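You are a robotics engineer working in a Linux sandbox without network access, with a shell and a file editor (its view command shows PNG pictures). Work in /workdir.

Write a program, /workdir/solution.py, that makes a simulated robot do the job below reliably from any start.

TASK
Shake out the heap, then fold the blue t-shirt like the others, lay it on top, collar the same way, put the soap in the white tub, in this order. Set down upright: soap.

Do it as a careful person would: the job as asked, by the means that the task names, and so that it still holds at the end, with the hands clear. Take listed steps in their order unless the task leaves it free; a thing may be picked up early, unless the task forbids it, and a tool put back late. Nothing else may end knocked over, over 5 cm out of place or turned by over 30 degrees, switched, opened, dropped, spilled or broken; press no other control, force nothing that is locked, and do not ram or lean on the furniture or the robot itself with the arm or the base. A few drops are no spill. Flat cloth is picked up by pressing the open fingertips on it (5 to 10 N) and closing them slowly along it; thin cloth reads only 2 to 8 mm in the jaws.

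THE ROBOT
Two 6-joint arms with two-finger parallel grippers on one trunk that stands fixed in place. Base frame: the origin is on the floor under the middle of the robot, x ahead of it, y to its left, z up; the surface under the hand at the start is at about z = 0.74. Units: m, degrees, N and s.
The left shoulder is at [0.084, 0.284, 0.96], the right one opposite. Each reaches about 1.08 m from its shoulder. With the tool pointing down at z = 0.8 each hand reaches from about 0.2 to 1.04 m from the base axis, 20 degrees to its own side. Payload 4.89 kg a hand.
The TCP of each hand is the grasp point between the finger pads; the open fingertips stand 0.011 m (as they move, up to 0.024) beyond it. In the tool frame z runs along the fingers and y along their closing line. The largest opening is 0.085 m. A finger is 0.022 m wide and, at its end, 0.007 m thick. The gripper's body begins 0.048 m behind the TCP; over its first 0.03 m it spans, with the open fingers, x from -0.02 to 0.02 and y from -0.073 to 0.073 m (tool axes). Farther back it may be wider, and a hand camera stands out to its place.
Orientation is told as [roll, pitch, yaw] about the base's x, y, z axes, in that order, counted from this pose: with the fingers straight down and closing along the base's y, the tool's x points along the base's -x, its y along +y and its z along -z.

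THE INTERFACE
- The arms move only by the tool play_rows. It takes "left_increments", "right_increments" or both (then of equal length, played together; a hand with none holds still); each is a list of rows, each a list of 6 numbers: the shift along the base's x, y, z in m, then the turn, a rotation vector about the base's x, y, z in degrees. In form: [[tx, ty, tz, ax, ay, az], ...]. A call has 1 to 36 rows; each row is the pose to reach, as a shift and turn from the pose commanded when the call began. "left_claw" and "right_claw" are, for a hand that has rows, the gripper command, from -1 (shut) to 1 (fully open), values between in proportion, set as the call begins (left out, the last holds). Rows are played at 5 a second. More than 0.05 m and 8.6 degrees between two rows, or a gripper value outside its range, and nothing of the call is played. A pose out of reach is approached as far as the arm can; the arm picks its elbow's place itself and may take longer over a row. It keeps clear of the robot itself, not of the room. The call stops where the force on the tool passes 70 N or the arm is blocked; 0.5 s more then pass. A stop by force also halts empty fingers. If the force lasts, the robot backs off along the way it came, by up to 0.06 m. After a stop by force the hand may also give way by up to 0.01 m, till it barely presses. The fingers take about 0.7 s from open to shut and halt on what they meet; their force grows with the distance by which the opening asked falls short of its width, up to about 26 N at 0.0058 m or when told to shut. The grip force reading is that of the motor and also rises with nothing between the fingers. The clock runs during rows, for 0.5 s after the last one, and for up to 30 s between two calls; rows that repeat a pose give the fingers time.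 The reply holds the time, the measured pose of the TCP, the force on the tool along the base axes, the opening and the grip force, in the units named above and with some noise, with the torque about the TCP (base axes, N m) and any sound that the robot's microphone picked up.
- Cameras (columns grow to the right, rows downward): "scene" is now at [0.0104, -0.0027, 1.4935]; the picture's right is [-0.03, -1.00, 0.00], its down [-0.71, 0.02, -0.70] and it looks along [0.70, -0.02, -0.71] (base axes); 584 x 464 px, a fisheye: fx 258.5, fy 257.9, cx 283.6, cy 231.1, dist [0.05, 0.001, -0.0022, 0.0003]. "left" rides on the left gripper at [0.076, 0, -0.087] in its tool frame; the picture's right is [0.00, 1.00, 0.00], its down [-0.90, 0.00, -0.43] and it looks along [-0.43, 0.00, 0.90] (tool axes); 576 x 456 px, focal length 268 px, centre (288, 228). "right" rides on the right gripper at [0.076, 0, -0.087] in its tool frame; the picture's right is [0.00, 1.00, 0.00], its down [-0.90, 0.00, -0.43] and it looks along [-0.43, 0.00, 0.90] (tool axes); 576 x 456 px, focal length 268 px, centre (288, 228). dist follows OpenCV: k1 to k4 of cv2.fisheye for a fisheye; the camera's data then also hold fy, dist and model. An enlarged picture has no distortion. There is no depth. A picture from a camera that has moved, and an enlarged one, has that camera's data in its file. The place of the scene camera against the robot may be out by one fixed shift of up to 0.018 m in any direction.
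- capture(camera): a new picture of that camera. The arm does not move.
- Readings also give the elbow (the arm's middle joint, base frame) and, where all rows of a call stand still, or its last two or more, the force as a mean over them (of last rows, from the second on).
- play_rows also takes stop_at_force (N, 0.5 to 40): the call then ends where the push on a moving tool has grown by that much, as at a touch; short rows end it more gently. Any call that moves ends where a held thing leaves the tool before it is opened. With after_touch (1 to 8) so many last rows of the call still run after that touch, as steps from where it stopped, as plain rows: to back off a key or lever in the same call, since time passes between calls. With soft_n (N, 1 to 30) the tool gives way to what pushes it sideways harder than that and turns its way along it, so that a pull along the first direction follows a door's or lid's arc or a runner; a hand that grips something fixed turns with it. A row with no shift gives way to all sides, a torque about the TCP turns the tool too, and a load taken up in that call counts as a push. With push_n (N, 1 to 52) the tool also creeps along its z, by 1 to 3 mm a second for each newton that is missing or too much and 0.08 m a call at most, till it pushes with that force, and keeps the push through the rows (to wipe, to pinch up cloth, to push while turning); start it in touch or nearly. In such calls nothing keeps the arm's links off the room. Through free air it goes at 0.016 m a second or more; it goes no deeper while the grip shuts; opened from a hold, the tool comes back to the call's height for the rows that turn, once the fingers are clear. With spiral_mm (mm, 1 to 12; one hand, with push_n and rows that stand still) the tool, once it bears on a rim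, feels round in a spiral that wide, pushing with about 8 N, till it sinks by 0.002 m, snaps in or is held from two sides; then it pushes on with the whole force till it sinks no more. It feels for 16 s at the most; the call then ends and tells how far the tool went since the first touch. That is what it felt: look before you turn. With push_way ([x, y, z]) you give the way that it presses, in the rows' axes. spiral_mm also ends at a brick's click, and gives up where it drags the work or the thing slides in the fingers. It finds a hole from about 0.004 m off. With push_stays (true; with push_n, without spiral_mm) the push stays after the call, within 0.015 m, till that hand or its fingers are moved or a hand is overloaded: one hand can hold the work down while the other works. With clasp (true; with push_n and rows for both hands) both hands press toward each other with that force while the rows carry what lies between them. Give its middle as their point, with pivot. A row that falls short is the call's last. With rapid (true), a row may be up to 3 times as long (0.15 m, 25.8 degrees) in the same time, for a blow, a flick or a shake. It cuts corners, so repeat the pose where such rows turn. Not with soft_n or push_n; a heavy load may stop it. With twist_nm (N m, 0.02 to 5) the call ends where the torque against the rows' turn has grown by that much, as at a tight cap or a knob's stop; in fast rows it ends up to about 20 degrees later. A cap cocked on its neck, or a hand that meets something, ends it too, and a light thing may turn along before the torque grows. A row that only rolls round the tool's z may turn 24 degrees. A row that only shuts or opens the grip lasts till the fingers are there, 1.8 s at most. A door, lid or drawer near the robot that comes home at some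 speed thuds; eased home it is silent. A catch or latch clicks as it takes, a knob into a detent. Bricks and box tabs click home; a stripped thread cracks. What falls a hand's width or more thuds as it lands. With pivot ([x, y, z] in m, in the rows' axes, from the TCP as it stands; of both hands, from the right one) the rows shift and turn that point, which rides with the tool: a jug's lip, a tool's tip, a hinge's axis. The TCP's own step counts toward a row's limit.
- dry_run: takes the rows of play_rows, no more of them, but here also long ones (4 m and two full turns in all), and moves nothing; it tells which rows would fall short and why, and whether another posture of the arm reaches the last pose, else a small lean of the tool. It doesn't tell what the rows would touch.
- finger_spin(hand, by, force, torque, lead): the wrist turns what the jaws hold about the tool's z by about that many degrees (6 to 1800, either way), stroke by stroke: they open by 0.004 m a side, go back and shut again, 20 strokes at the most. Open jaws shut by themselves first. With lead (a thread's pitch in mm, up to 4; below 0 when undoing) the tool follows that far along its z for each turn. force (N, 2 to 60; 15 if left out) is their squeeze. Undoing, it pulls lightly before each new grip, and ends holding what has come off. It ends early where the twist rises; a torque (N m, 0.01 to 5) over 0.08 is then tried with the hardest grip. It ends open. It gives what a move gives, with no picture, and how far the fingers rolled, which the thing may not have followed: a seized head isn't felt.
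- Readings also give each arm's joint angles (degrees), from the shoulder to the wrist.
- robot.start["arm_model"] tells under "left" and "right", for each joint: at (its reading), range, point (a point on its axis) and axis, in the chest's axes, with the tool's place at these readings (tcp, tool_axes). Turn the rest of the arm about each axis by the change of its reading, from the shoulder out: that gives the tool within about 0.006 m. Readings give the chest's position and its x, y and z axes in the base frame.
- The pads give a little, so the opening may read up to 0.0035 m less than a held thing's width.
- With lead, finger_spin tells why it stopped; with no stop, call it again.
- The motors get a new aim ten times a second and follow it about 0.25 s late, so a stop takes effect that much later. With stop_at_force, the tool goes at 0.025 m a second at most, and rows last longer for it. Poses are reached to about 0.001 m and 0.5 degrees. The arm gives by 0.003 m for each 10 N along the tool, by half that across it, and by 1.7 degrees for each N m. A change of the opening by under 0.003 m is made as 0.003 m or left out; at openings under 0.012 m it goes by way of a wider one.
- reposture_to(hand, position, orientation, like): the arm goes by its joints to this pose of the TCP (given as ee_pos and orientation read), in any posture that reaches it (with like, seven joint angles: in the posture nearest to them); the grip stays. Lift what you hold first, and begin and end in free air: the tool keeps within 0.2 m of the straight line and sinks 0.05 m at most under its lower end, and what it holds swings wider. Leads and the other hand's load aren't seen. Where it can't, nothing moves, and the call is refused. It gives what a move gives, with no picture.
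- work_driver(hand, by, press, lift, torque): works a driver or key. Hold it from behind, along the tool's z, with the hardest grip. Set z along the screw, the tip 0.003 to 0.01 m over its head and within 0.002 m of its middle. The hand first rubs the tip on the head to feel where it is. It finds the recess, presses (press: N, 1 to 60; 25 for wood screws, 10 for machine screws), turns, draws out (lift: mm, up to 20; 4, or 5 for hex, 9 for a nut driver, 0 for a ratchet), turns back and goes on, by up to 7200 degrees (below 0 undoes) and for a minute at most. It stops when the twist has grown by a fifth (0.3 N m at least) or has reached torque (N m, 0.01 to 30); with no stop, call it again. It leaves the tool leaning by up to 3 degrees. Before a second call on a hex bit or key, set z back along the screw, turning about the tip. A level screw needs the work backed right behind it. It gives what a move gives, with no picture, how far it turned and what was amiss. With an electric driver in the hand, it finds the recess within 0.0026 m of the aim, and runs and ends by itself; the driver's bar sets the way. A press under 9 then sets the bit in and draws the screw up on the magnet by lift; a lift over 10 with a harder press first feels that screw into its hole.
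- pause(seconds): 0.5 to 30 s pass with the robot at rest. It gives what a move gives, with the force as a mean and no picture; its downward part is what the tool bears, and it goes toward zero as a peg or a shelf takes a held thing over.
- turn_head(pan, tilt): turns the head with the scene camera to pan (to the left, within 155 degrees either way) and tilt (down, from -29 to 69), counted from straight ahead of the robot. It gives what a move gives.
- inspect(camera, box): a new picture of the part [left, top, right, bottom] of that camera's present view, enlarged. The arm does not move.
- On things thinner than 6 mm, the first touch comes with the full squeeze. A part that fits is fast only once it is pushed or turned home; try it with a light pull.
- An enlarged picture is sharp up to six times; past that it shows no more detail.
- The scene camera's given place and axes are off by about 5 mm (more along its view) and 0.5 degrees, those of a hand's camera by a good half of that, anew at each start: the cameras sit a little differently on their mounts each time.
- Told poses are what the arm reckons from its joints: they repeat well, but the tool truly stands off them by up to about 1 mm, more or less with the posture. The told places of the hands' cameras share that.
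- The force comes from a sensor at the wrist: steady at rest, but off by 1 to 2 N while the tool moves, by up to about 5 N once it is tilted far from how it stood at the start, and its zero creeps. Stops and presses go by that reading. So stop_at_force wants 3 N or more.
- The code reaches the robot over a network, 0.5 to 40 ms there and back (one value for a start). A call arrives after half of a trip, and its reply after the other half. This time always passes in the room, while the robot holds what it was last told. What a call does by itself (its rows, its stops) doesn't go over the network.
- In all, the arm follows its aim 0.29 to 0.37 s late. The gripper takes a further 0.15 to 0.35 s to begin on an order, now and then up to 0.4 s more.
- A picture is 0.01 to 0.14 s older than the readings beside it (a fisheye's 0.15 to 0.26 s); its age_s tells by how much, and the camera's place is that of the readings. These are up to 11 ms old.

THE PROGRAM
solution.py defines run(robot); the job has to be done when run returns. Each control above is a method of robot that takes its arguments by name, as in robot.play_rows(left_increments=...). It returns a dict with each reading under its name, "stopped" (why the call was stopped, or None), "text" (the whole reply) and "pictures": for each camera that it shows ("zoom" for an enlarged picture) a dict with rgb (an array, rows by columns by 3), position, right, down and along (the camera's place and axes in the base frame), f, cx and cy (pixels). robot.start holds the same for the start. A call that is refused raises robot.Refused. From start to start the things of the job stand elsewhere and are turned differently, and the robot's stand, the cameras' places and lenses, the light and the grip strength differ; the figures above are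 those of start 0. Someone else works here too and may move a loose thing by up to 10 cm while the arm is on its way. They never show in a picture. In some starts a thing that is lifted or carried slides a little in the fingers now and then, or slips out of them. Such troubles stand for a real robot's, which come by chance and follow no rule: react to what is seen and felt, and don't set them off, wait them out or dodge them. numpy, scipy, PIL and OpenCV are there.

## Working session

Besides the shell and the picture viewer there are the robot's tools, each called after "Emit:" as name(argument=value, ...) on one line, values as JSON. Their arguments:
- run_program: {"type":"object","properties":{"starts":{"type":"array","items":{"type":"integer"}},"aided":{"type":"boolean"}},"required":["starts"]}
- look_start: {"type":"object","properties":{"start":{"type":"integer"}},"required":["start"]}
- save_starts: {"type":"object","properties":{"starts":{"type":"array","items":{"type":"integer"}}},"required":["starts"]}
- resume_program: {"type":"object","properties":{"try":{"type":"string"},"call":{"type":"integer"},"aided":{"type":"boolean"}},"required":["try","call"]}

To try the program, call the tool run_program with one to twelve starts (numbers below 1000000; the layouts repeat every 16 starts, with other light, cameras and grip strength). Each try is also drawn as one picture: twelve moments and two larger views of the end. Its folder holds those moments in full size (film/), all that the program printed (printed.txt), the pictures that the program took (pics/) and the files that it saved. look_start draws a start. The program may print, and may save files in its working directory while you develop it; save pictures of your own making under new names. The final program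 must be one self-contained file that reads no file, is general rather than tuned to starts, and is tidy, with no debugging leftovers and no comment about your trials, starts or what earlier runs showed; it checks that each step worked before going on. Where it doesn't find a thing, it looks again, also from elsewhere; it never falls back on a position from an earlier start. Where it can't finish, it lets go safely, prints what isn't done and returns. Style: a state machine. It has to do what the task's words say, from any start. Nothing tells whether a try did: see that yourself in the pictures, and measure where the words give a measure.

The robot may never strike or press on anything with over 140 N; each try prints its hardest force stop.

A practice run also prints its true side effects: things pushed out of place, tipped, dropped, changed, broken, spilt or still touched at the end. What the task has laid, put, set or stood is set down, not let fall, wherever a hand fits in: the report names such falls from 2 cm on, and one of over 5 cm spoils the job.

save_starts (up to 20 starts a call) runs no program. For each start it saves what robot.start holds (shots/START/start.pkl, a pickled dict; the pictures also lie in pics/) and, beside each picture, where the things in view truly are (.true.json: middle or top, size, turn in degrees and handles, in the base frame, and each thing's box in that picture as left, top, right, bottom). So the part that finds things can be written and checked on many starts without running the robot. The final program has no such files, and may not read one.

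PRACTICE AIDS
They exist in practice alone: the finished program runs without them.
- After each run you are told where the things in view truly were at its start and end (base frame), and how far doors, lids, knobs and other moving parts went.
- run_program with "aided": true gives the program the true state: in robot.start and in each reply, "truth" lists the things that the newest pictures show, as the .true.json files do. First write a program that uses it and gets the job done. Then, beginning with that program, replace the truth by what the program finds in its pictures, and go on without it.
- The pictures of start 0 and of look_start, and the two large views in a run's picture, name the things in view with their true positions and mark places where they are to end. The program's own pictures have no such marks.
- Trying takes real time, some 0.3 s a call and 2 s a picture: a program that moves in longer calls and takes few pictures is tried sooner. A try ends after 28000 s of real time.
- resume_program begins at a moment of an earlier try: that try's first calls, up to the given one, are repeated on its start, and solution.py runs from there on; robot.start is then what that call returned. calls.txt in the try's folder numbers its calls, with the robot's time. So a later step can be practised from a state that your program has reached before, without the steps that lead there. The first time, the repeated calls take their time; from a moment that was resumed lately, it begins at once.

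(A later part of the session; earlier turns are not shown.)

```bash
cd /workdir && cat dev/parts/40_shirt.py dev/parts/50_work.py
```

```text
@dataclass
class Frame:
    """Places on a garment: how far up from an origin, and how far to the left of it."""
    origin: np.ndarray
    up: np.ndarray

    @property
    def left(self):
        return perp(self.up)

    def place(self, up, left):
        return self.origin + up * self.up + left * self.left

    def measure(self, xy):
        return (xy - self.origin) @ self.up, (xy - self.origin) @ self.left

    def span(self, outline, height):
        """Where the outline's right and left sides are at that height."""
        up, left = self.measure(outline)
        band = left[np.abs(up - height) < 0.008]
        return (band.min(), band.max()) if len(band) else (0.0, 0.0)

    def reach(self, outline, offset):
        """Where the outline's lower and upper ends are at that offset from the middle."""
        return Frame(self.origin, -self.left).span(outline, -offset)


@dataclass
class Hem:
    corners: np.ndarray     # as they follow each other anticlockwise round the shirt
    frame: Frame            # from the hem's middle toward the neck
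    is_open: bool           # the body lies at its full width behind it


class Shirt:
    """The blue shirt's outline in a view, and what can be told from it."""
    STEP = 0.002

    def __init__(self, view):
        self.view = view
        patches = view.blobs(view.blue, 0.008)
        if not patches:
            raise Trouble("the blue shirt is not in view")
        hull = view.inside(cv2.convexHull(patches[0].astype(np.float32))[:, 0])
        cloth = view.inside(patches[0]) | (hull & (view.blue | opened(view.yellow | view.white, 5).astype(bool)))
        cloth = cv2.morphologyEx(cloth.astype(np.uint8), cv2.MORPH_CLOSE, np.ones((3, 3), np.uint8))
        line = gaussian_filter1d(view.blobs(cloth, 0.004)[0], 1.2, axis=0, mode="wrap")
        run = np.r_[0, np.cumsum(length(np.roll(line, -1, 0) - line))]
        marks = np.arange(0, run[-1], self.STEP)
        self.outline = np.stack([np.interp(marks, run[:-1], c, period=run[-1]) for c in line.T], 1)
        self.mask = view.inside(self.outline)
        self.points = view.xy[self.mask]
        self.shows_print = opened(self.mask & (view.yellow | view.white), 5).sum() * view.grain ** 2 > 0.0004
        index = np.arange(len(self.outline))
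        self.sharpness = wrap(angle_of(self.point(index + 14) - self.outline)
                              - angle_of(self.outline - self.point(index - 14)))
        self.corners = index[self.sharpness >= np.maximum(maximum_filter1d(self.sharpness, 21, mode="wrap"), 35)]

    def point(self, index):
        return self.outline[index % len(self.outline)]

    def inward(self, place, radius=0.04):
        """The way into the cloth from a place on its outline."""
        return unit(self.points[length(self.points - place) < radius].mean(0) - place)

    def end(self, way):
        """The corner that sticks out farthest that way."""
        return self.outline[(self.outline @ way + 0.0003 * np.clip(self.sharpness, 0, 110)).argmax()]

    def partner(self, corner):
        """The corner, about a hem's length from this one, that is freest to be pinched; or None."""
        def merit(k):
            crowd = (length(self.points - self.outline[k]) < 0.05).sum() * self.view.grain ** 2 / (np.pi * 0.05 ** 2)
            return -crowd - abs(length(self.outline[k] - corner) - 0.32)

        near = [k for k in self.corners if 0.27 < length(self.outline[k] - corner) < 0.43]
        return self.outline[max(near, key=merit)] if near else None

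    def stitching(self, index):
        """How strongly a seam line runs beside that stretch of the outline."""
        inward = perp(unit(self.point(index + 7) - self.point(index - 7)))
        depths = np.array([np.linspace(d - slant, d + slant, len(index))
                           for d in np.arange(0.009, 0.028, 0.001) for slant in np.arange(-0.006, 0.007, 0.002)])
        return np.median(self.view.sample(self.view.seams, self.point(index) + depths[..., None] * inward), 1).max()

    def hem(self):
        """The hem, if both its corners show: a straight, stitched edge of the right length."""
        found = []
        for first, last in product(self.corners, repeat=2):
            a, b = self.outline[first], self.outline[last]
            index = first + np.arange(8, (last - first) % len(self.outline) - 8)
            frame = Frame((a + b) / 2, perp(unit(b - a)))
            if not 0.26 < length(b - a) < 0.36 or np.abs(frame.measure(self.point(index))[0]).max() > 0.022:
                continue
            sides = np.array([frame.span(self.outline, height) for height in (0.05, 0.1, 0.15, 0.2)])
            is_open = np.abs(np.abs(sides) - 0.155).max() < 0.04 and frame.reach(self.outline, 0)[1] > 0.35
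            found.append((self.stitching(index) + 0.015 * is_open, Hem(np.array([a, b]), frame, is_open)))
        merit, hem = max(found, key=lambda f: f[0], default=(0, None))
        return hem if merit > 0.022 else None

# ---------------------------------------------------------------- working at the table

@dataclass
class Grip:
    place: np.ndarray       # between the fingertips
    inward: np.ndarray      # the jaws close along this line
    yaw: float              # of the two yaws that do so, the one nearer to this is taken
    scoop: float = 0.0      # lean of the fingers toward inward
    slew: float = 90.0      # how far the closing line may be turned to gain reach or room


class Bench:
    """What stands on the table, and the hand movements that all the steps share."""

    def __init__(self, robot):
        self.body = Body(robot)
        self.edge = self.pile = self.soap = self.tub = None
        self.lane = 0.0

    def obstacles(self):
        wall = Box((0.2, 4.0, 1.0), centre=np.array([self.edge + TABLE_DEPTH + 0.1, 0.0]))
        tray = replace(TRAY, centre=self.pile.centre, yaw=self.pile.yaw)
        return [wall, tray, self.pile, self.tub, replace(self.soap, size=(0.11, 0.05, 0.06))]

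    def room(self, points, obstacles=None):
        return min(box.distance(points).min() for box in obstacles or self.obstacles())

    def free_span(self, near, far):
        """The right and left ends of the bare table between the tub and the pile, over that stretch of x."""
        xs, ys = np.arange(self.edge + near, self.edge + far, 0.02), np.arange(-0.4, 0.6, 0.005)
        places = np.array([(x, y, 0.0) for y in ys for x in xs])
        _, tray, _, tub, soap = self.obstacles()
        right, left = (np.any(blocked.reshape(len(ys), -1), axis=1) for blocked in
                       (tub.distance(places) < 0.01, (tray.distance(places) < 0) | (soap.distance(places) < 0.025)))
        return ys[right].max(initial=-0.4), ys[left & (ys > ys[right].max(initial=-0.4))].min(initial=0.6)

    def choose_lane(self):
        """The y of the strip of table on which the shirt is worked."""
        right, left = self.free_span(0.1, 0.45)
        spare = max(0.0, (left - right) / 2 - 0.27)
        self.lane = float(np.clip(0.03, (left + right) / 2 - spare, (left + right) / 2 + spare))

    def spot(self, depth, aside=0.0):
        return np.array([self.edge + depth, self.lane + aside])

    def overlook(self, hand, place, height):
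        """The pose from which a hand's camera sees down on a place."""
        return pose(place - [0, SIDE[hand] * 0.02], height, OUTWARD_YAW[hand])

    def parked(self, hand):
        return self.overlook(hand, self.pile.centre if hand == "left" else self.tub.centre, 0.42)

    def travel(self, goals, opening=WIDE, then=None):
        """Takes the hands up, over to their goals and on to the poses of then; one by one if they would meet."""
        body = self.body
        starts = {h: body.pose(h) for h in goals}
        lifts = {h: raised(p, max(p[2], CLEAR)) for h, p in starts.items()}
        overs = {h: raised(p, max(p[2], CLEAR)) for h, p in goals.items()}
        orders = [[overs]] + [[{**lifts, first: overs[first]}, overs] for first in goals if len(goals) > 1]

        def tightest(order):
            stops = [lifts, *order]
            return min(body.gap({h: body.arms[h].fit(a[h] + t * (b[h] - a[h])) for h in goals})
                       for a, b in zip(stops, stops[1:]) for t in np.linspace(0.1, 0.9, 9))

        order = orders[0] if tightest(orders[0]) > ARM_GAP else max(orders, key=tightest)
        stops = [lifts, *order, goals] + ([{**goals, **then}] if then else [])
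        body.move({h: [stop[h] for stop in stops] for h in goals}, [0.4] + [0.6] * len(order) + [0.4, 0.2][:1 + bool(then)],
                  opening, rest=0 if then else 1)

    def pinch_poses(self, hand, grip, opening):
        """Poses for a pinch that are in reach and clear of other things, each with its awkwardness."""
        arm, obstacles, found = self.body.arms[hand], self.obstacles(), []
        slews = [s for s in range(-75, 91, 15) if abs(s) <= grip.slew]
        options = sorted((0.6 * abs(slew) + abs(tilt) + 2 * abs(tip), slew, tilt, tip)
                         for slew, tilt, tip in product(slews, range(-45, 46, 9), (-7, 0, 7)))
        for cost, slew, tilt, tip in options:
            closing = heading(angle_of(grip.inward) + slew)
            yaw = grip.yaw + wrap(angle_of(closing) - 90 - grip.yaw, 180)
            p = pose(grip.place, 0, yaw, tilt * heading(yaw) + (grip.scoop + tip) * closing)
            if abs(yaw - MIDDLE_YAW[hand]) > 172 or arm.slack(raised(p, 0.03)) < 0.015:
                continue
            points = hand_points(p, opening)
            p[2] = -points[:6, 2].min()
            points[:, 2] += p[2]
            on_table = points[6:][points[6:, 0] > self.edge - 0.02]
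            if self.room(points[6:], obstacles) > 0.012 and self.room(points[:6], obstacles) > 0.004 \
                    and on_table[:, 2].min(initial=1) > 0.015:
                found.append((cost, p))
        return found[:80]

    def plan_pinch(self, *choices, opening):
        """Of several choices of grips for the hands, the least awkward poses that keep the arms apart."""
        plans = []
        for grips in choices:
            found = [self.pinch_poses(h, grip, opening) for h, grip in grips.items()]
            plans += [(sum(cost for cost, _ in pick), {h: p for h, (_, p) in zip(grips, pick)}) for pick in product(*found)]

        @cache
        def balls(hand, p, height):
            return self.body.arms[hand].balls(raised(np.array(p), height))

        for _, poses in sorted(plans, key=lambda plan: plan[0])[:2500]:
            if len(poses) == 1 or all(room_between(*(balls(h, tuple(p), height) for h, p in poses.items())) > ARM_GAP
                                      for height in (0.0, CLEAR)):
                return poses
        return None

    def pinch(self, poses, opening, force=7, thickness=0.008):
        """Presses the open fingertips on the cloth, shuts them along it and checks the hold."""
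        if poses is None:
            raise Trouble("the cloth cannot be reached where it should be pinched")
        self.travel({h: raised(poses[h], 0.08) if h in poses else self.parked(h) for h in HANDS}, opening,
                    then={h: raised(p, p[2] + thickness) for h, p in poses.items()})
        self.body.stay(poses, 3, push_n=force)
        self.body.stay(poses, 1, 0.0, push_n=force)
        self.check_hold(poses)
        return {h: self.body.pose(h) for h in poses}

    def check_hold(self, hands):
        if any(self.body.opening(h) < EMPTY for h in hands):
            raise Trouble("a hand does not hold the cloth")

    def carry(self, stops, speed=0.25, **options):
        """Moves the holding hands through stops, each a pose for every one of them, and checks the hold."""
        self.body.move({h: [stop[h] for stop in stops] for h in stops[0]}, speed, **options)
        self.check_hold(stops[0])

    def shake(self, stop):
        low = {h: raised(p, p[2] - 0.1) for h, p in stop.items()}
        self.carry([low, low, stop, stop] * 2, 0.6, rest=1)

    def track(self, view):
        """Notes where the tub or the soap stand now, as far as a view shows them."""
        self.soap = view.find_soap(self.edge, 0.002) or self.soap

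    def look(self):
        """Sees the shirt from above, and where the things beside it stand by now."""
        body = self.body
        self.travel({"left": pose(self.spot(0.2, 0.07), 0.46, OUTWARD_YAW["left"]), "right": self.parked("right")})
        self.tub = View(body.capture("right"), self.tub.centre, (0.32, 0.32), grain=0.003).find_tub() or self.tub
        picture = body.capture("left")
        close = body.enlarge("left", picture, self.spot(0.28), (0.3, 0.27))
        view = View(close, self.spot(0.28), (0.34, 0.33))
        self.track(view)
        self.choose_lane()
        return Shirt(view)
```

```bash
cd /workdir && cat dev/parts/60_job.py dev/parts/70_fold.py dev/parts/90_run.py dev/tail.py dev/build.py dev/short.py dev/ed.py
```

```text
# ---------------------------------------------------------------- the job

class Job(Bench):
    """The state machine: each state does one step, checks it and returns the next state."""
    MOST_MOVES = 30
    MOST_TROUBLES = 10

    def __init__(self, robot):
        super().__init__(robot)
        self.undone = ["shake out the heap", "fold the shirt", "lay it on the pile", "put the soap in the tub"]
        self.moves = []
        self.shirt = self.frame = self.plan = None

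    def run(self):
        state, troubles = self.survey, 0
        while state is not None:
            try:
                state = state()
            except Trouble as trouble:
                print(f"{state.__name__}: {trouble}")
                troubles += 1
                state = self.recover if troubles < self.MOST_TROUBLES else None
        if self.undone:
            print("Not done: " + ", ".join(self.undone))

    def recover(self):
        """Sets down what the hands still hold, then takes up the step that is due."""
        if self.tub is None or self.soap is None or self.edge is None:
            return self.survey
        self.let_go()
        return self.examine

    def let_go(self):
        """Brings the hands apart, each to its own side, and sets down what they hold."""
        body = self.body
        holding = [h for h in HANDS if EMPTY < body.opening(h) < 0.016]
        poses = {h: body.pose(h) for h in holding}
        if any(p[2] > CLEAR for p in poses.values()):
            shift = self.spot(0.33) - np.mean([p[:2] for p in poses.values()], 0)
            with suppress(Trouble):
                body.move({h: [pose(p[:2] + shift, 0.15, p[3], p[4:]), pose(p[:2] + shift, 0.04, p[3], p[4:])]
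                           for h, p in poses.items()})
        if holding:
            body.stay(holding, 1, 0.04)
        for hand in sorted(HANDS, key=lambda h: body.pose(h)[0]):
            if body.gap({}) < ARM_GAP:
                p = body.pose(hand)
                with suppress(Trouble):
                    body.move({hand: [pose(p[:2] + (0, SIDE[hand] * 0.1), max(p[2], CLEAR), p[3], p[4:])]})

    # ------------------------------------------------------------ finding things

    def survey(self):
        """Finds the pile and the tub with the head, then measures everything from above."""
        body = self.body
        self.travel({h: pose((0.48, SIDE[h] * 0.7), 0.4, OUTWARD_YAW[h]) for h in HANDS})
        for pan, tilt in ((0, 45), (25, 40), (-25, 40), (0, 30)):
            body.call("turn_head", pan=pan, tilt=tilt)
            view = View(body.capture("scene"), (0.75, 0.05), (0.45, 0.8), grain=0.003)
            self.pile, self.tub = view.find_pile() or self.pile, view.find_tub() or self.tub
            if self.pile and self.tub:
                break
        else:
            raise Trouble("the pile or the white tub is not in view")
        pile = None
        for shift in ((0.08, 0.0), (0.0, 0.06), (0.14, -0.1)):
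            self.travel({"left": self.overlook("left", self.pile.centre + shift, 0.46), "right": self.parked("right")})
            picture = body.capture("left")
            view = View(picture, self.pile.centre + [0.05, -0.12], (0.45, 0.35), grain=0.002)
            self.edge = view.find_table_edge(self.pile.centre[0] - 0.1) or self.edge
            self.soap = view.find_soap(self.pile.centre[0] - 0.15) or self.soap
            pile = self.measure_pile(picture) or pile
            if pile and self.edge and self.soap:
                self.pile = pile
                self.choose_lane()
                return self.examine
        raise Trouble("the soap, the pile or the table's edge is not in view")

    def measure_pile(self, picture):
        close = self.body.enlarge("left", picture, self.pile.centre, (0.17, 0.17))
        return View(close, self.pile.centre, (0.2, 0.2), grain=0.001).find_pile()

    # ------------------------------------------------------------ shaking out

    def examine(self):
        """Looks at the shirt and picks the move that gets it nearer to lying flat, face down, hem far."""
        if len(self.moves) >= self.MOST_MOVES:
            print("The shirt would not come flat and fold.")
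            return None
        shirt = self.shirt = self.look()
        hem = shirt.hem()
        pairs = []
        if hem and hem.is_open:
            right, left = hem.corners[::-1] if shirt.shows_print else hem.corners
            if abs(wrap(angle_of(left - right) - 90)) < 125:
                pairs = [(left, right)]
            else:
                sides = [(c, shirt.end(unit(unit(c - hem.frame.origin) + 0.4 * hem.frame.up))) for c in hem.corners]
                pairs = [pair[::way] for pair in sides for way in (1, -1)]
        else:
            if hem:
                pair = tuple(hem.corners)
            elif self.moves[-1:] == ["draw"]:
                pair = shirt.end(AHEAD), shirt.partner(shirt.end(AHEAD))
            else:
                pair = shirt.end(unit([-1, 0.8])), shirt.end(unit([-1, -0.8]))
            if self.moves and self.moves[-4:] != ["open"] * 4 and pair[1] is not None and length(pair[0] - pair[1]) > 0.17:
                pairs = [pair, pair[::-1]]
        self.plan = self.plan_pinch(*(self.corner_grips(*pair) for pair in pairs
                                      if abs(wrap(angle_of(pair[0] - pair[1]) - 90)) < 125), opening=0.04)
        if self.plan is None:
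            return self.draw
        self.moves.append("spread" if hem and hem.is_open else "open")
        return self.spread

    def done(self, step):
        if step in self.undone:
            self.undone.remove(step)

    def corner_grip(self, corner, yaw):
        inward = self.shirt.inward(corner)
        place = corner + 0.018 * inward
        place[0] = max(place[0], self.edge + 0.015)
        return Grip(place, perp(inward), yaw)

    def corner_grips(self, left, right):
        turn = wrap(90 - angle_of(left - right))
        return {h: self.corner_grip(corner, OUTWARD_YAW[h] / 2 - 0.6 * turn) for h, corner in zip(HANDS, (left, right))}

    def draw(self):
        """Lifts the shirt by a corner, shakes it and draws it in over the table's edge: its farthest corner trails."""
        self.moves.append("draw")
        corner = self.shirt.end(-AHEAD)
        plan = self.plan_pinch(*({h: self.corner_grip(corner, OUTWARD_YAW[h] / 3)} for h in HANDS), opening=0.045)
        (hand, held), = self.pinch(plan, 0.045, thickness=0.014).items()
        high = {hand: pose(self.spot(0.16), 0.58, held[3])}
        self.carry([{hand: raised(held, 0.16)}, high], 0.4)
        self.shake(high)
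        end = self.spot(0.53, SIDE[hand] * 0.08)
        way = [(self.spot(-0.05), 0.56), (self.spot(-0.05), 0.2), (self.spot(0.06), 0.06), (end, 0.025)]
        self.carry([{hand: pose(place, height, held[3])} for place, height in way], [0.3, 0.4, 0.25, 0.25])
        self.body.stay([hand], 1, 0.045)
        return self.examine

    def spread(self):
        """Shakes the shirt out between two corners and draws it flat onto the table over the edge."""
        held = self.pinch(self.plan, 0.04, thickness=0.01)
        line, middle = held["left"][:2] - held["right"][:2], (held["left"][:2] + held["right"][:2]) / 2
        turn, width = wrap(90 - angle_of(line)), min(length(line), 0.46)
        yaws = {h: np.clip(held[h][3] + turn, MIDDLE_YAW[h] - 150, MIDDLE_YAW[h] + 150) for h in HANDS}

        def lifting(t):
            centre, way = middle + t * (self.spot(0.1) - middle), heading(angle_of(line) + t * turn)
            return {h: pose(centre + SIDE[h] * way * width / 2, 0.06 + 0.52 * t ** 1.5, p[3] + t * (yaws[h] - p[3]),
                            p[4:] * (1 - t * t)) for h, p in held.items()}

        def stop(depth, height, wider=0.0, free=(-1, 1)):
            ys = np.clip(self.lane + np.array([1, -1]) * (width + wider) / 2, *free)
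            return {h: pose((self.edge + depth, y), height, yaws[h]) for h, y in zip(HANDS, ys)}

        self.carry([lifting(t) for t in np.linspace(0, 1, 5)], 0.4)
        self.carry([stop(0.1, 0.58, min(0.1, 0.48 - width))], stop_at_force=3)
        width = self.body.pose("left")[1] - self.body.pose("right")[1] - 0.012
        self.shake(stop(0.1, 0.6))
        free = np.add(self.free_span(0.35, 0.55), (0.04, -0.04))
        self.carry([stop(-0.05, 0.58), stop(-0.05, 0.25), stop(0.1, 0.11), stop(0.3, 0.09), stop(0.45, 0.05, free=free),
                    stop(0.48, 0.018, free=free)], [0.3, 0.4, 0.25, 0.25, 0.25, 0.25])
        self.body.stay(HANDS, 1, 0.04)
        return self.examine

    def fold_sides(self):
        return None


def run(robot):
    Job(robot).run()
# ---- development only
import sys, os, re, time, pickle, traceback
from PIL import Image
DEV = dict(n=0, k=0, truth={}, pic=None, t0=time.time())
def truth(name='blue t-shirt'): return DEV['truth'].get(name)
def startno(): return int(re.search(r'start(\d+)', os.getcwd()).group(1))
_call = Body.call
def call(s, name, **k):
    r = _call(s, name, **k); DEV['n'] += 1
    for t in r.get('truth') or []: DEV['truth'][t['name']] = t
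    for p in (r.get('pictures') or {}).values(): DEV['pic'] = p
    extra = [l for l in r['text'].split('\n') if not l.startswith(('left_', 'right_', 'chest', 'head', 'time_s', 'left joints', 'right joints', 'stops so'))]
    if name in ('play_rows', 'pause'):
        f = lambda h: '%s(%.3f %.3f %.3f|%.0f %.0f %.0f) F%.0f,%.0f,%.0f o%.1f' % (h[0], *s.pose(h), *s.now[h + '_wrist_force'], s.opening(h) * 1000)
        print('  #%d t%.0f' % (DEV['n'], s.now['time_s']), *[f(h) for h in HANDS if h + '_increments' in k], *extra)
    return r
Body.call = call
_rows = Body.rows
def rows(s, paths, speed):
    r = _rows(s, paths, speed); g = min(s.gap(dict(zip(paths, x))) for x in r[::2])
    if g < 0.03: print('  gap %.3f' % g)
    return r
Body.rows = rows
def keep(job, tag, view=None, pic=None):
    DEV['k'] += 1; name = 'v%02d_%s' % (DEV['k'], tag)
    Image.fromarray(view.rgb if view else pic['rgb']).save(name + '.png')
    t = truth(); print('PIC', name, 'call', DEV['n'], t and (t['own_corners'], t['neck'], t['lies_open'], t['top_z']))
    if view: pickle.dump(dict(cam=DEV['pic'], E=job.edge, yc=job.lane, truth=t, state={k: (vars(v) if isinstance(v, Box) else v) for k, v in vars(job).items() if k in ('edge', 'lane', 'pile', 'tub', 'soap')}), open(name + '.pkl', 'wb'))
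def side_view(job, tag, centre, half=0.25):
    keep(job, tag, pic=job.body.enlarge('scene', job.body.capture('scene'), np.array(centre), (half, half)))
_look = Bench.look
def look(s, *a, **k):
    sh = _look(s, *a, **k); keep(s, s.moves[-1] if s.moves else 'heap', sh.view)
    hem = sh.hem(); print('  lane %.3f' % s.lane, 'hem', hem and (hem.corners.round(2).tolist(), bool(hem.is_open)), 'print', sh.shows_print, 'tub', s.tub.centre.round(3), 'soap', s.soap.centre.round(3))
    return sh
Bench.look = look
def logged(f):
    def g(s): print('STATE', f.__name__, 't%.0f real %.0f call %d' % (s.body.now['time_s'], time.time() - DEV['t0'], DEV['n'])); return f(s)
    g.__name__ = f.__name__; return g
for _n in ('survey recover draw stretch spread fold_sides fold_half stack check_stack adjust fetch_soap take_soap place_soap check_soap').split():
    if hasattr(Job, _n): setattr(Job, _n, logged(getattr(Job, _n)))
def restore(robot, path):
    if 'left_ee_pos' not in robot.start: robot.start.update(robot.pause(seconds=0.5))
    if 'arm_model' not in robot.start: robot.start['arm_model'] = pickle.load(open('/workdir/shots/0/start.pkl', 'rb'))['arm_model']
    job = Job(robot)
    for k, v in pickle.load(open(path, 'rb'))['state'].items(): setattr(job, k, Box(**v) if isinstance(v, dict) else v)
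    return job
def main(robot): Job(robot).run()
def run(robot):
    sys.stdout = open('log.txt', 'w', buffering=1)
    try: main(robot)
    except Exception: traceback.print_exc(file=sys.stdout)
    print('END real %.0f' % (time.time() - DEV['t0']))
import sys,glob
# build.py [final] : parts -> dev/sol.py ; solution.py = sol (+ dev tail unless final)
src=''.join(open(f).read() for f in sorted(glob.glob('/workdir/dev/parts/[1-9]*.py'))).rstrip()+'\n'
open('/workdir/dev/sol.py','w').write(src)
if 'final' in sys.argv: open('/workdir/solution.py','w').write(src)
else:
    tail=open('/workdir/dev/tail.py').read()
    for a in sys.argv[1:]: tail+='\n'+open(f'/workdir/dev/{a}.py').read()
    open('/workdir/solution.py','w').write(src+'\n\n'+tail)
Job.MOST_MOVES = 11
P='/workdir/dev/parts/'
def sub(f,a,b,cnt=1):
    f=f if f[0]=='/' else P+f
    s=open(f).read(); assert a in s,(f,a); open(f,'w').write(s.replace(a,b,cnt))
def between(f,a,b,new):
    f=f if f[0]=='/' else P+f
    s=open(f).read(); i=s.index(a); j=s.index(b,i) if b else len(s); open(f,'w').write(s[:i]+new+s[j:])
```

```bash
cd /workdir && cat dev/t_hem.py dev/mont.py; for s in 1 4 7 11 12 13 2 9; do echo "== $s"; grep -v '^  #' runs/020_start$s/log.txt | grep -v '^  lane' | cut -c1-70 | grep -v '^PIC' | tr '\n' ';' | sed 's/STATE //g; s/real [0-9]* call [0-9]*//g' | cut -c1-700; echo; done
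```

```text
import sys,pickle,glob,numpy as np
sys.path.insert(0,'/workdir/dev')
from sol import *
from PIL import Image,ImageDraw
def load(f):
    d=pickle.load(open(f,'rb')); v=View(d['cam'],(d['E']+0.28,d['yc']),(0.34,0.33)); return d,Shirt(v)
if __name__=='__main__':
  W=int(sys.argv[1]); ims=[]
  for f in sys.argv[2:]:
    d,s=load(f); im=Image.fromarray(s.view.rgb); D=ImageDraw.Draw(im); px=lambda p:tuple(s.view.cells(np.array(p[:2]))[::-1])
    dot=lambda p,c,r=5:D.ellipse([px(p)[0]-r,px(p)[1]-r,px(p)[0]+r,px(p)[1]+r],outline=c,width=3)
    h=s.hem()
    if h: D.line([px(h.corners[0]),px(h.corners[1])],fill=(0,255,0) if h.is_open else (255,255,0),width=4)
    else:
        t=s.end(AHEAD); q=s.partner(t)
        if q is not None and 'draw' in f: D.line([px(t),px(q)],fill=(255,120,255),width=3)
    if d['truth']:
        for k,c in enumerate(d['truth']['own_corners']): dot(c,(255,0,0) if k<2 else (255,255,255))
    im=im.resize((W,W*im.height//im.width),Image.LANCZOS); ImageDraw.Draw(im).text((2,2),f.split('start')[1][:-4]+(' P' if s.shows_print else ''),fill=(255,255,0)); ims.append(im)
  cols=1840//W; H=ims[0].height; M=Image.new('RGB',(cols*W,-(-len(ims)//cols)*H))
  for k,i in enumerate(ims): M.paste(i,(k%cols*W,k//cols*H))
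  M.save('/workdir/dev/v/m.png')
import sys,numpy as np,glob
from PIL import Image,ImageDraw
# mont.py out cols width files...
out,cols,w=sys.argv[1],int(sys.argv[2]),int(sys.argv[3]); fs=sys.argv[4:]
ims=[Image.open(f).convert('RGB') for f in fs]
ims=[i.resize((w,int(i.height*w/i.width)),Image.LANCZOS) for i in ims]
h=max(i.height for i in ims); rows=(len(ims)+cols-1)//cols
M=Image.new('RGB',(w*cols,h*rows))
for k,(i,f) in enumerate(zip(ims,fs)):
    ImageDraw.Draw(i).text((3,3),f.split('/')[-1][:-4],fill=(255,255,0))
    M.paste(i,(k%cols*w,k//cols*h))
M.save(out)
== 1
survey t0 ;draw t8 ;spread t33 ;spread t60 ;spread t89 ;draw t117 ;spread t143 ;spread t174 ;spread t202 ;spread t230 ;spread t256 ;spread t282 ;The shirt would not come flat and fold.;Not done: shake out the heap, fold the shirt, lay it on the pile, put ;END real 2202;

== 4
survey t0 ;draw t8 ;draw t29 ;draw t57 ;draw t83 ;draw t106 ;draw t130 ;draw t152 ;spread t176 ;spread t201 ;spread t228 ;spread t258 ;The shirt would not come flat and fold.;Not done: shake out the heap, fold the shirt, lay it on the pile, put ;END real 2043;

== 7
survey t0 ;draw t8 ;spread t33 ;spread t57 ;spread t81 ;spread t109 ;spread t135 ;spread t162 ;spread t188 ;spread t218 ;spread t246 ;spread t270 ;spread: a hand does not hold the cloth;recover t281 ;The shirt would not come flat and fold.;Not done: shake out the heap, fold the shirt, lay it on the pile, put ;END real 2068;

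== 11
survey t0 ;draw t8 ;spread t29 ;spread t56 ;spread: a hand does not hold the cloth;recover t72 ;draw t80 ;draw t104 ;spread t126 ;spread t151 ;spread t179 ;spread t204 ;spread t230 ;spread t255 ;The shirt would not come flat and fold.;Not done: shake out the heap, fold the shirt, lay it on the pile, put ;END real 1949;

== 12
survey t0 ;draw t8 ;spread t30 ;spread t56 ;spread t83 ;spread t110 ;spread t133 ;spread t157 ;spread t183 ;spread t209 ;spread t237 ;spread t261 ;The shirt would not come flat and fold.;Not done: shake out the heap, fold the shirt, lay it on the pile, put ;END real 1948;

== 13
survey t0 ;draw t11 ;spread t36 ;spread t65 ;spread t93 ;spread t117 ;spread t146 ;spread t175 ;spread t202 ;spread t232 ;spread t259 ;spread t283 ;The shirt would not come flat and fold.;Not done: shake out the heap, fold the shirt, lay it on the pile, put ;END real 2006;

== 2
survey t0 ;draw t8 ;spread t29 ;spread: a hand does not hold the cloth;recover t44 ;spread t50 ;spread t77 ;spread t105 ;spread t133 ;spread t162 ;spread t191 ;spread t220 ;spread t245 ;spread t267 ;spread: a hand does not hold the cloth;recover t278 ;The shirt would not come flat and fold.;Not done: shake out the heap, fold the shirt, lay it on the pile, put ;END real 2000;

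== 9
survey t0 ;draw t8 ;spread t29 ;spread t60 ;spread t88 ;spread: a hand does not hold the cloth;recover t96 ;spread t101 ;spread t128 ;spread t155 ;spread t184 ;spread t212 ;spread t240 ;spread t269 ;The shirt would not come flat and fold.;Not done: shake out the heap, fold the shirt, lay it on the pile, put ;END real 2081;
```

```bash
cd /workdir && python3 dev/t_hem.py 160 runs/020_start{1,4,7,11}/v*.pkl | tail -3; cp dev/v/m.png dev/v/m1.png; python3 dev/t_hem.py 160 runs/020_start{12,13,2,9}/v*.pkl | tail -3; cp dev/v/m.png dev/v/m2.png
```

```text
(no output)
```

View /workdir/dev/v/m1.png

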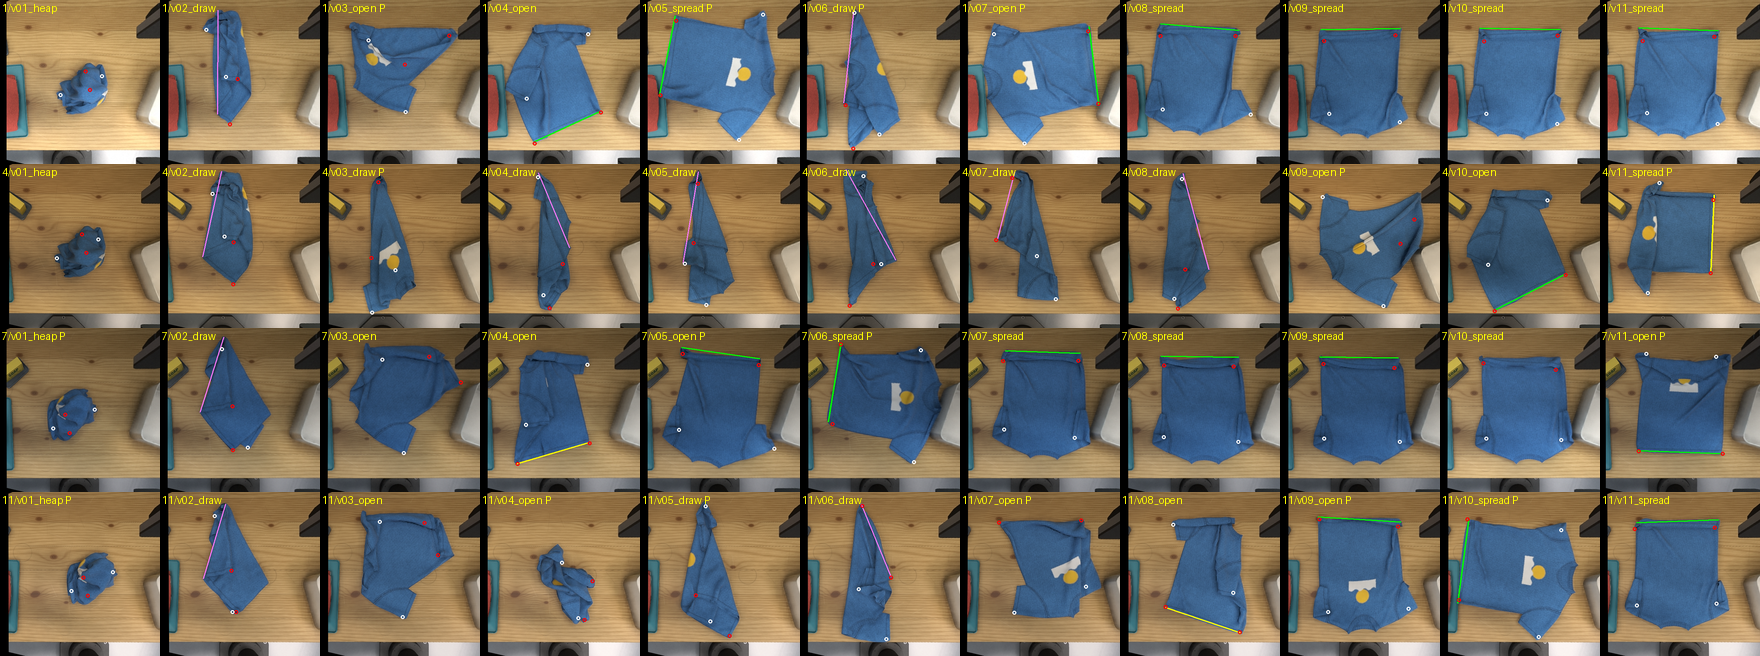

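View /workdir/dev/v/m2.png

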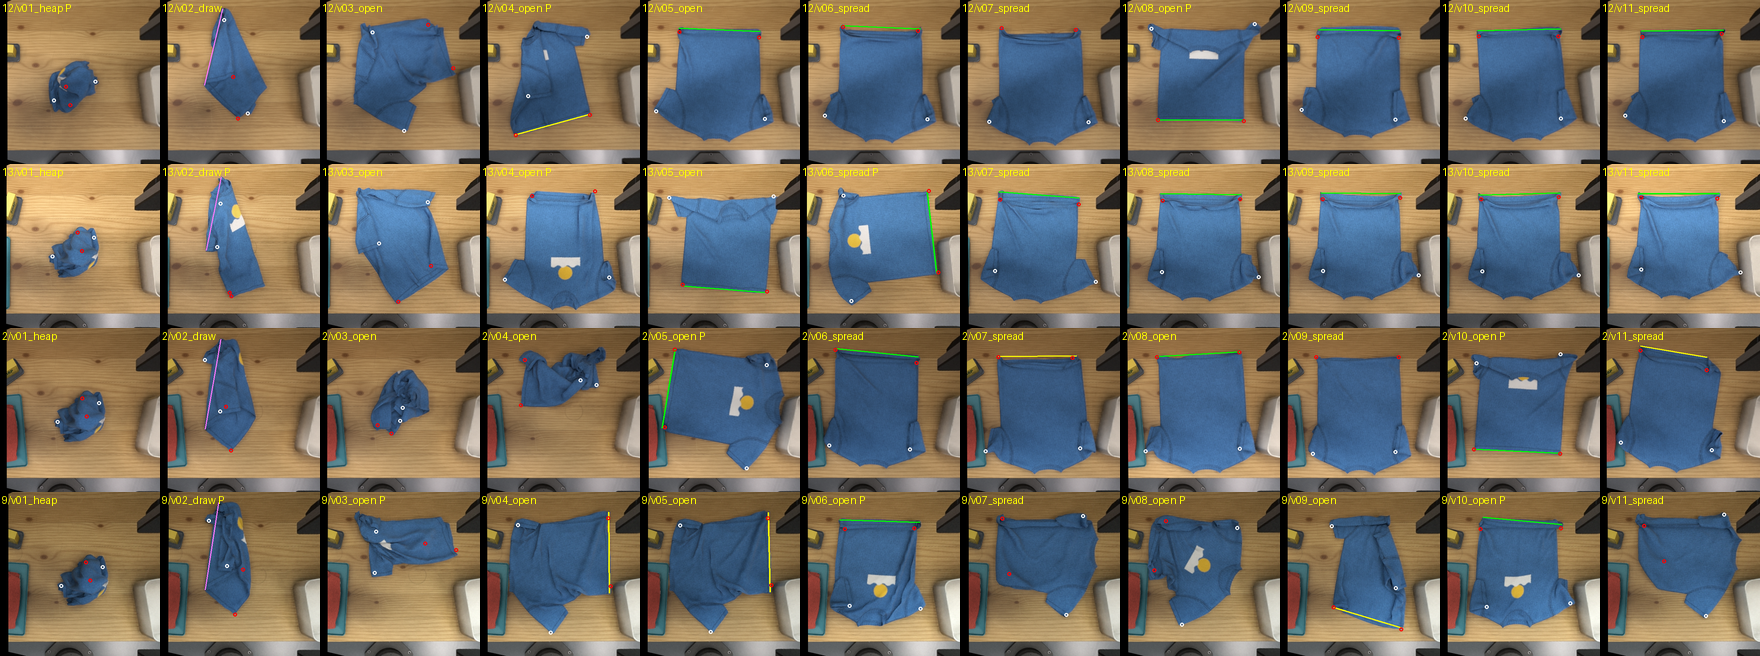

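```bash
cd /workdir && python3 dev/t_hem.py 360 runs/020_start1/v08*.pkl runs/020_start1/v09*.pkl runs/020_start7/v05*.pkl runs/020_start7/v07*.pkl runs/020_start11/v11*.pkl runs/020_start12/v05*.pkl runs/020_start12/v06*.pkl runs/020_start13/v07*.pkl runs/020_start2/v06*.pkl runs/020_start2/v08*.pkl; cat dev/exp3.py | head -150
```

```text
from exp2 import *
class Z(Y):
    def nip(s,spec,w=0.04,force=7,scoop=0):
        "spec: hand -> (xy, inward direction, preferred yaw)"
        b=s.b; P={}
        for h,(xy,inw,pref) in spec.items():
            y=s.level_yaw(h,xy,s.near_yaw(h,angle_of(inw),pref)); s.yaw[h]=y
            lean=turn(np.cross(np.r_[inw,0],UP),scoop) if scoop else None
            P[h]=[b.pose(h,at(xy,z),y,w,level=True,lean=lean) for z in(0.08,0.08,0.008+0.5*w*np.sin(np.radians(scoop)))]
        b.move(P,{h:w for h in spec},speed=[0.5,0.5,0.2])
        b.still(spec,3,push_n=force); b.still(spec,1,0.0,push_n=force)
    def comb(s,dirs,w=0.03,far=0.03):
        b=s.b; s.release(list(dirs),w)
        b.move({h:[(b.tcp(h)+np.r_[d*far,0.006],b.rot(h)),(b.tcp(h)+np.r_[d*(far+0.02),0.08],b.rot(h))] for h,d in dirs.items()},speed=[0.1,0.25])
    def width(s,pl,O,u,v,us):
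        pts=s.points(pl); U=(pts-O)@u; V=(pts-O)@v
        print('widths',[(a,float(V[abs(U-a)<0.005].min().round(3)),float(V[abs(U-a)<0.005].max().round(3))) for a in us if (abs(U-a)<0.005).any()],U.min(),U.max(),s.t['top_z'])
def side(s,pl,h,F,half=0.106):
    b=s.b; O,u,v=F[:3]; _,_,_,hem,tip=frame(s); pts=s.points(pl); o=OTHER[h]; sd=SIDE[h]
    inw=unit(pts[np.linalg.norm(pts-tip[h],axis=1)<0.05].mean(0)-tip[h])
    P={h:tip[h]+0.022*inw,o:hem[h]+0.022*u-sd*0.012*v}
    s.nip({k:(p,-sd*v,0) for k,p in P.items()},w=0.036)
    mirror=lambda p:p-2*((p-O)@v-sd*half)*v
    b.move({h:s.arc(h,P[h],mirror(P[h]),0.06,lean=30,end=0.014),o:s.arc(o,P[o],mirror(P[o]),0.028,lean=30,end=0.012)},{k:0 for k in HANDS},speed=0.15,hold=1)
    s.side_view('side_'+h,[at(O+a*u+c*v,0) for a in(0,0.5) for c in(-0.25,0.25)])
    s.comb({k:-sd*v for k in HANDS},w=0.025)
    pl=s.look(tag='side_'+h); s.width(pl,O,u,v,(0.02,0.1,0.2,0.3,0.4)); return pl
def halve(s,pl,F):
    b=s.b; O,u,v=F[:3]; pts=s.points(pl); U=(pts-O)@u; V=(pts-O)@v; P={}
    line=(np.percentile(U,0.3)+U.max())/2+0.004
    for h in HANDS:
        c=SIDE[h]*0.078; P[h]=O+(U[abs(V-c)<0.004].max()-0.016)*u+c*v
    s.nip({h:(P[h],-u,YAW[h]) for h in HANDS})
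    mirror=lambda p:p-2*((p-O)@u-line+0.006)*u
    b.move({h:s.arc(h,P[h],mirror(P[h]),0.13,lean=40,end=0.022,yaw=YAW[h]+angle_of(u)) for h in HANDS},{k:0 for k in HANDS},speed=0.2,hold=1)
    s.side_view('half',[at(O+a*u+c*v,0) for a in(0,0.5) for c in(-0.25,0.25)])
    s.comb({k:-u for k in HANDS},w=0.025)
    pl=s.look(tag='packet'); s.width(pl,O,u,v,(0.02,0.06,0.1,0.15,0.2)); return pl
def grip_sides(s,pl,a,hands,back=0.04):
    "a: towards the open end; hands: (hand on the left of a, hand on its right)"
    pts=s.points(pl); n=perp(a); A=pts@a; N=pts@n; end=np.percentile(A,99.5); L=end-np.percentile(A,0.5); band=abs(A-(end-back))<0.011; spec={}
    for h,sg in zip(hands,(1,-1)):
        e=(N[band]*sg).max(); spec[h]=((end-back)*a+sg*(e-0.017)*n,-sg*n,s.pref[h])
    s.nip(spec,w=0.05,force=9,scoop=10); s.sg=dict(zip(hands,(1,-1)))
    s.span=np.linalg.norm(spec['left'][0]-spec['right'][0]); s.a0=angle_of(a); s.y0=dict(s.yaw)
    return (spec['left'][0]+spec['right'][0])/2,L-back
def hold(s,c,ang,z,lean=25):
    n=heading(ang+90)
    return {h:s.b.pose(h,at(c+sg*n*(s.span/2+0.003),z),s.y0[h]+ang-s.a0,lean=turn(np.cross(np.r_[-sg*n,0],UP),lean)) for h,sg in s.sg.items()}
def go(s,keys,**k):
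    ps=[hold(s,*p) for p in keys]; return s.b.move({h:[p[h] for p in ps] for h in HANDS},{h:0 for h in HANDS},**k)
def lay(fold,ang,R,z0):
    a=heading(ang)
    return [(fold+d*a,ang,z0+z) for d,z in((0.0,R+0.03),(0.01,R),(0.06,R-0.03),(R-0.06,0.075),(R-0.015,0.035),(R,0.02))]
def spread(s,ang):
    n=heading(ang+90); s.comb({h:sg*n for h,sg in s.sg.items()},w=0.035,far=0.03)
def run(robot):
    quiet(); s=Z(robot); b=s.b; s.E=E=0.5; s.yc=0.045; s.yaw=dict(YAW)
    pl=s.snap('left','start'); F=frame(s); O,u,v=F[:3]
    for h in HANDS: pl=side(s,pl,h,F)
    pl=halve(s,pl,F)
    s.pref={'left':0,'right':0}
    c,R=grip_sides(s,pl,-u,('right','left')); a0=s.a0; mid=np.array([E+0.17,s.yc])
    go(s,[(c+0.02*u,a0,0.06),(c+0.1*u,a0,R-0.04),(c+0.14*u,a0,R+0.05)],speed=0.15,hold=1)
    s.side_view('lifted',[at(c+0.14*u+[0,d],z) for d in(-0.17,0.17) for z in(0,0.35)])
    a1=a0+wrap(90-a0); fold=mid-0.12*heading(a1)
    go(s,[(mid,(a0+a1)/2,R+0.05)]+lay(fold,a1,R,0),speed=0.15); spread(s,a1)
    pl=s.look(tag='turned'); print(s.t['top_z'])
    s.pref={'left':90,'right':90}
    c,R=grip_sides(s,pl,heading(90),('left','right')); d=-heading(90)
    go(s,[(c+0.02*d,90,0.06),(c+0.1*d,90,R-0.04),(c+0.14*d,90,R+0.09)],speed=0.15)
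    P=np.array([0.677,0.43]); a2=7; fold=P-0.122*heading(a2)
    go(s,[(np.array([E+0.08,s.yc+0.1]),30,R+0.09),(fold,a2,R+0.09)],speed=0.15,hold=2)
    s.side_view('over',[at(fold+[0,d],z) for d in(-0.17,0.17) for z in(0,0.35)])
    go(s,lay(fold,a2,R,0.045),speed=0.12); s.side_view('laid',[at(P+[e,d],0.1) for d in(-0.2,0.2) for e in(-0.17,0.17)]); spread(s,a2)
    h='left'; b.move({h:[s.up(h),b.pose(h,at(P+[0,0.02],0.36),-90,MAX_OPEN)],'right':[s.up('right'),s.park('right')]},{h:MAX_OPEN},speed=0.4,hold=2)
    s.side_view('end',[at(P+[e,d],0.05) for d in(-0.17,0.17) for e in(-0.17,0.17)])
    cam=b.enlarge(h,[at(P+[e,d],0.05) for d in(-0.17,0.17) for e in(-0.17,0.17)]); Image.fromarray(cam['rgb']).save('v99_pile.png'); print(b.thing('blue t-shirt'))
```

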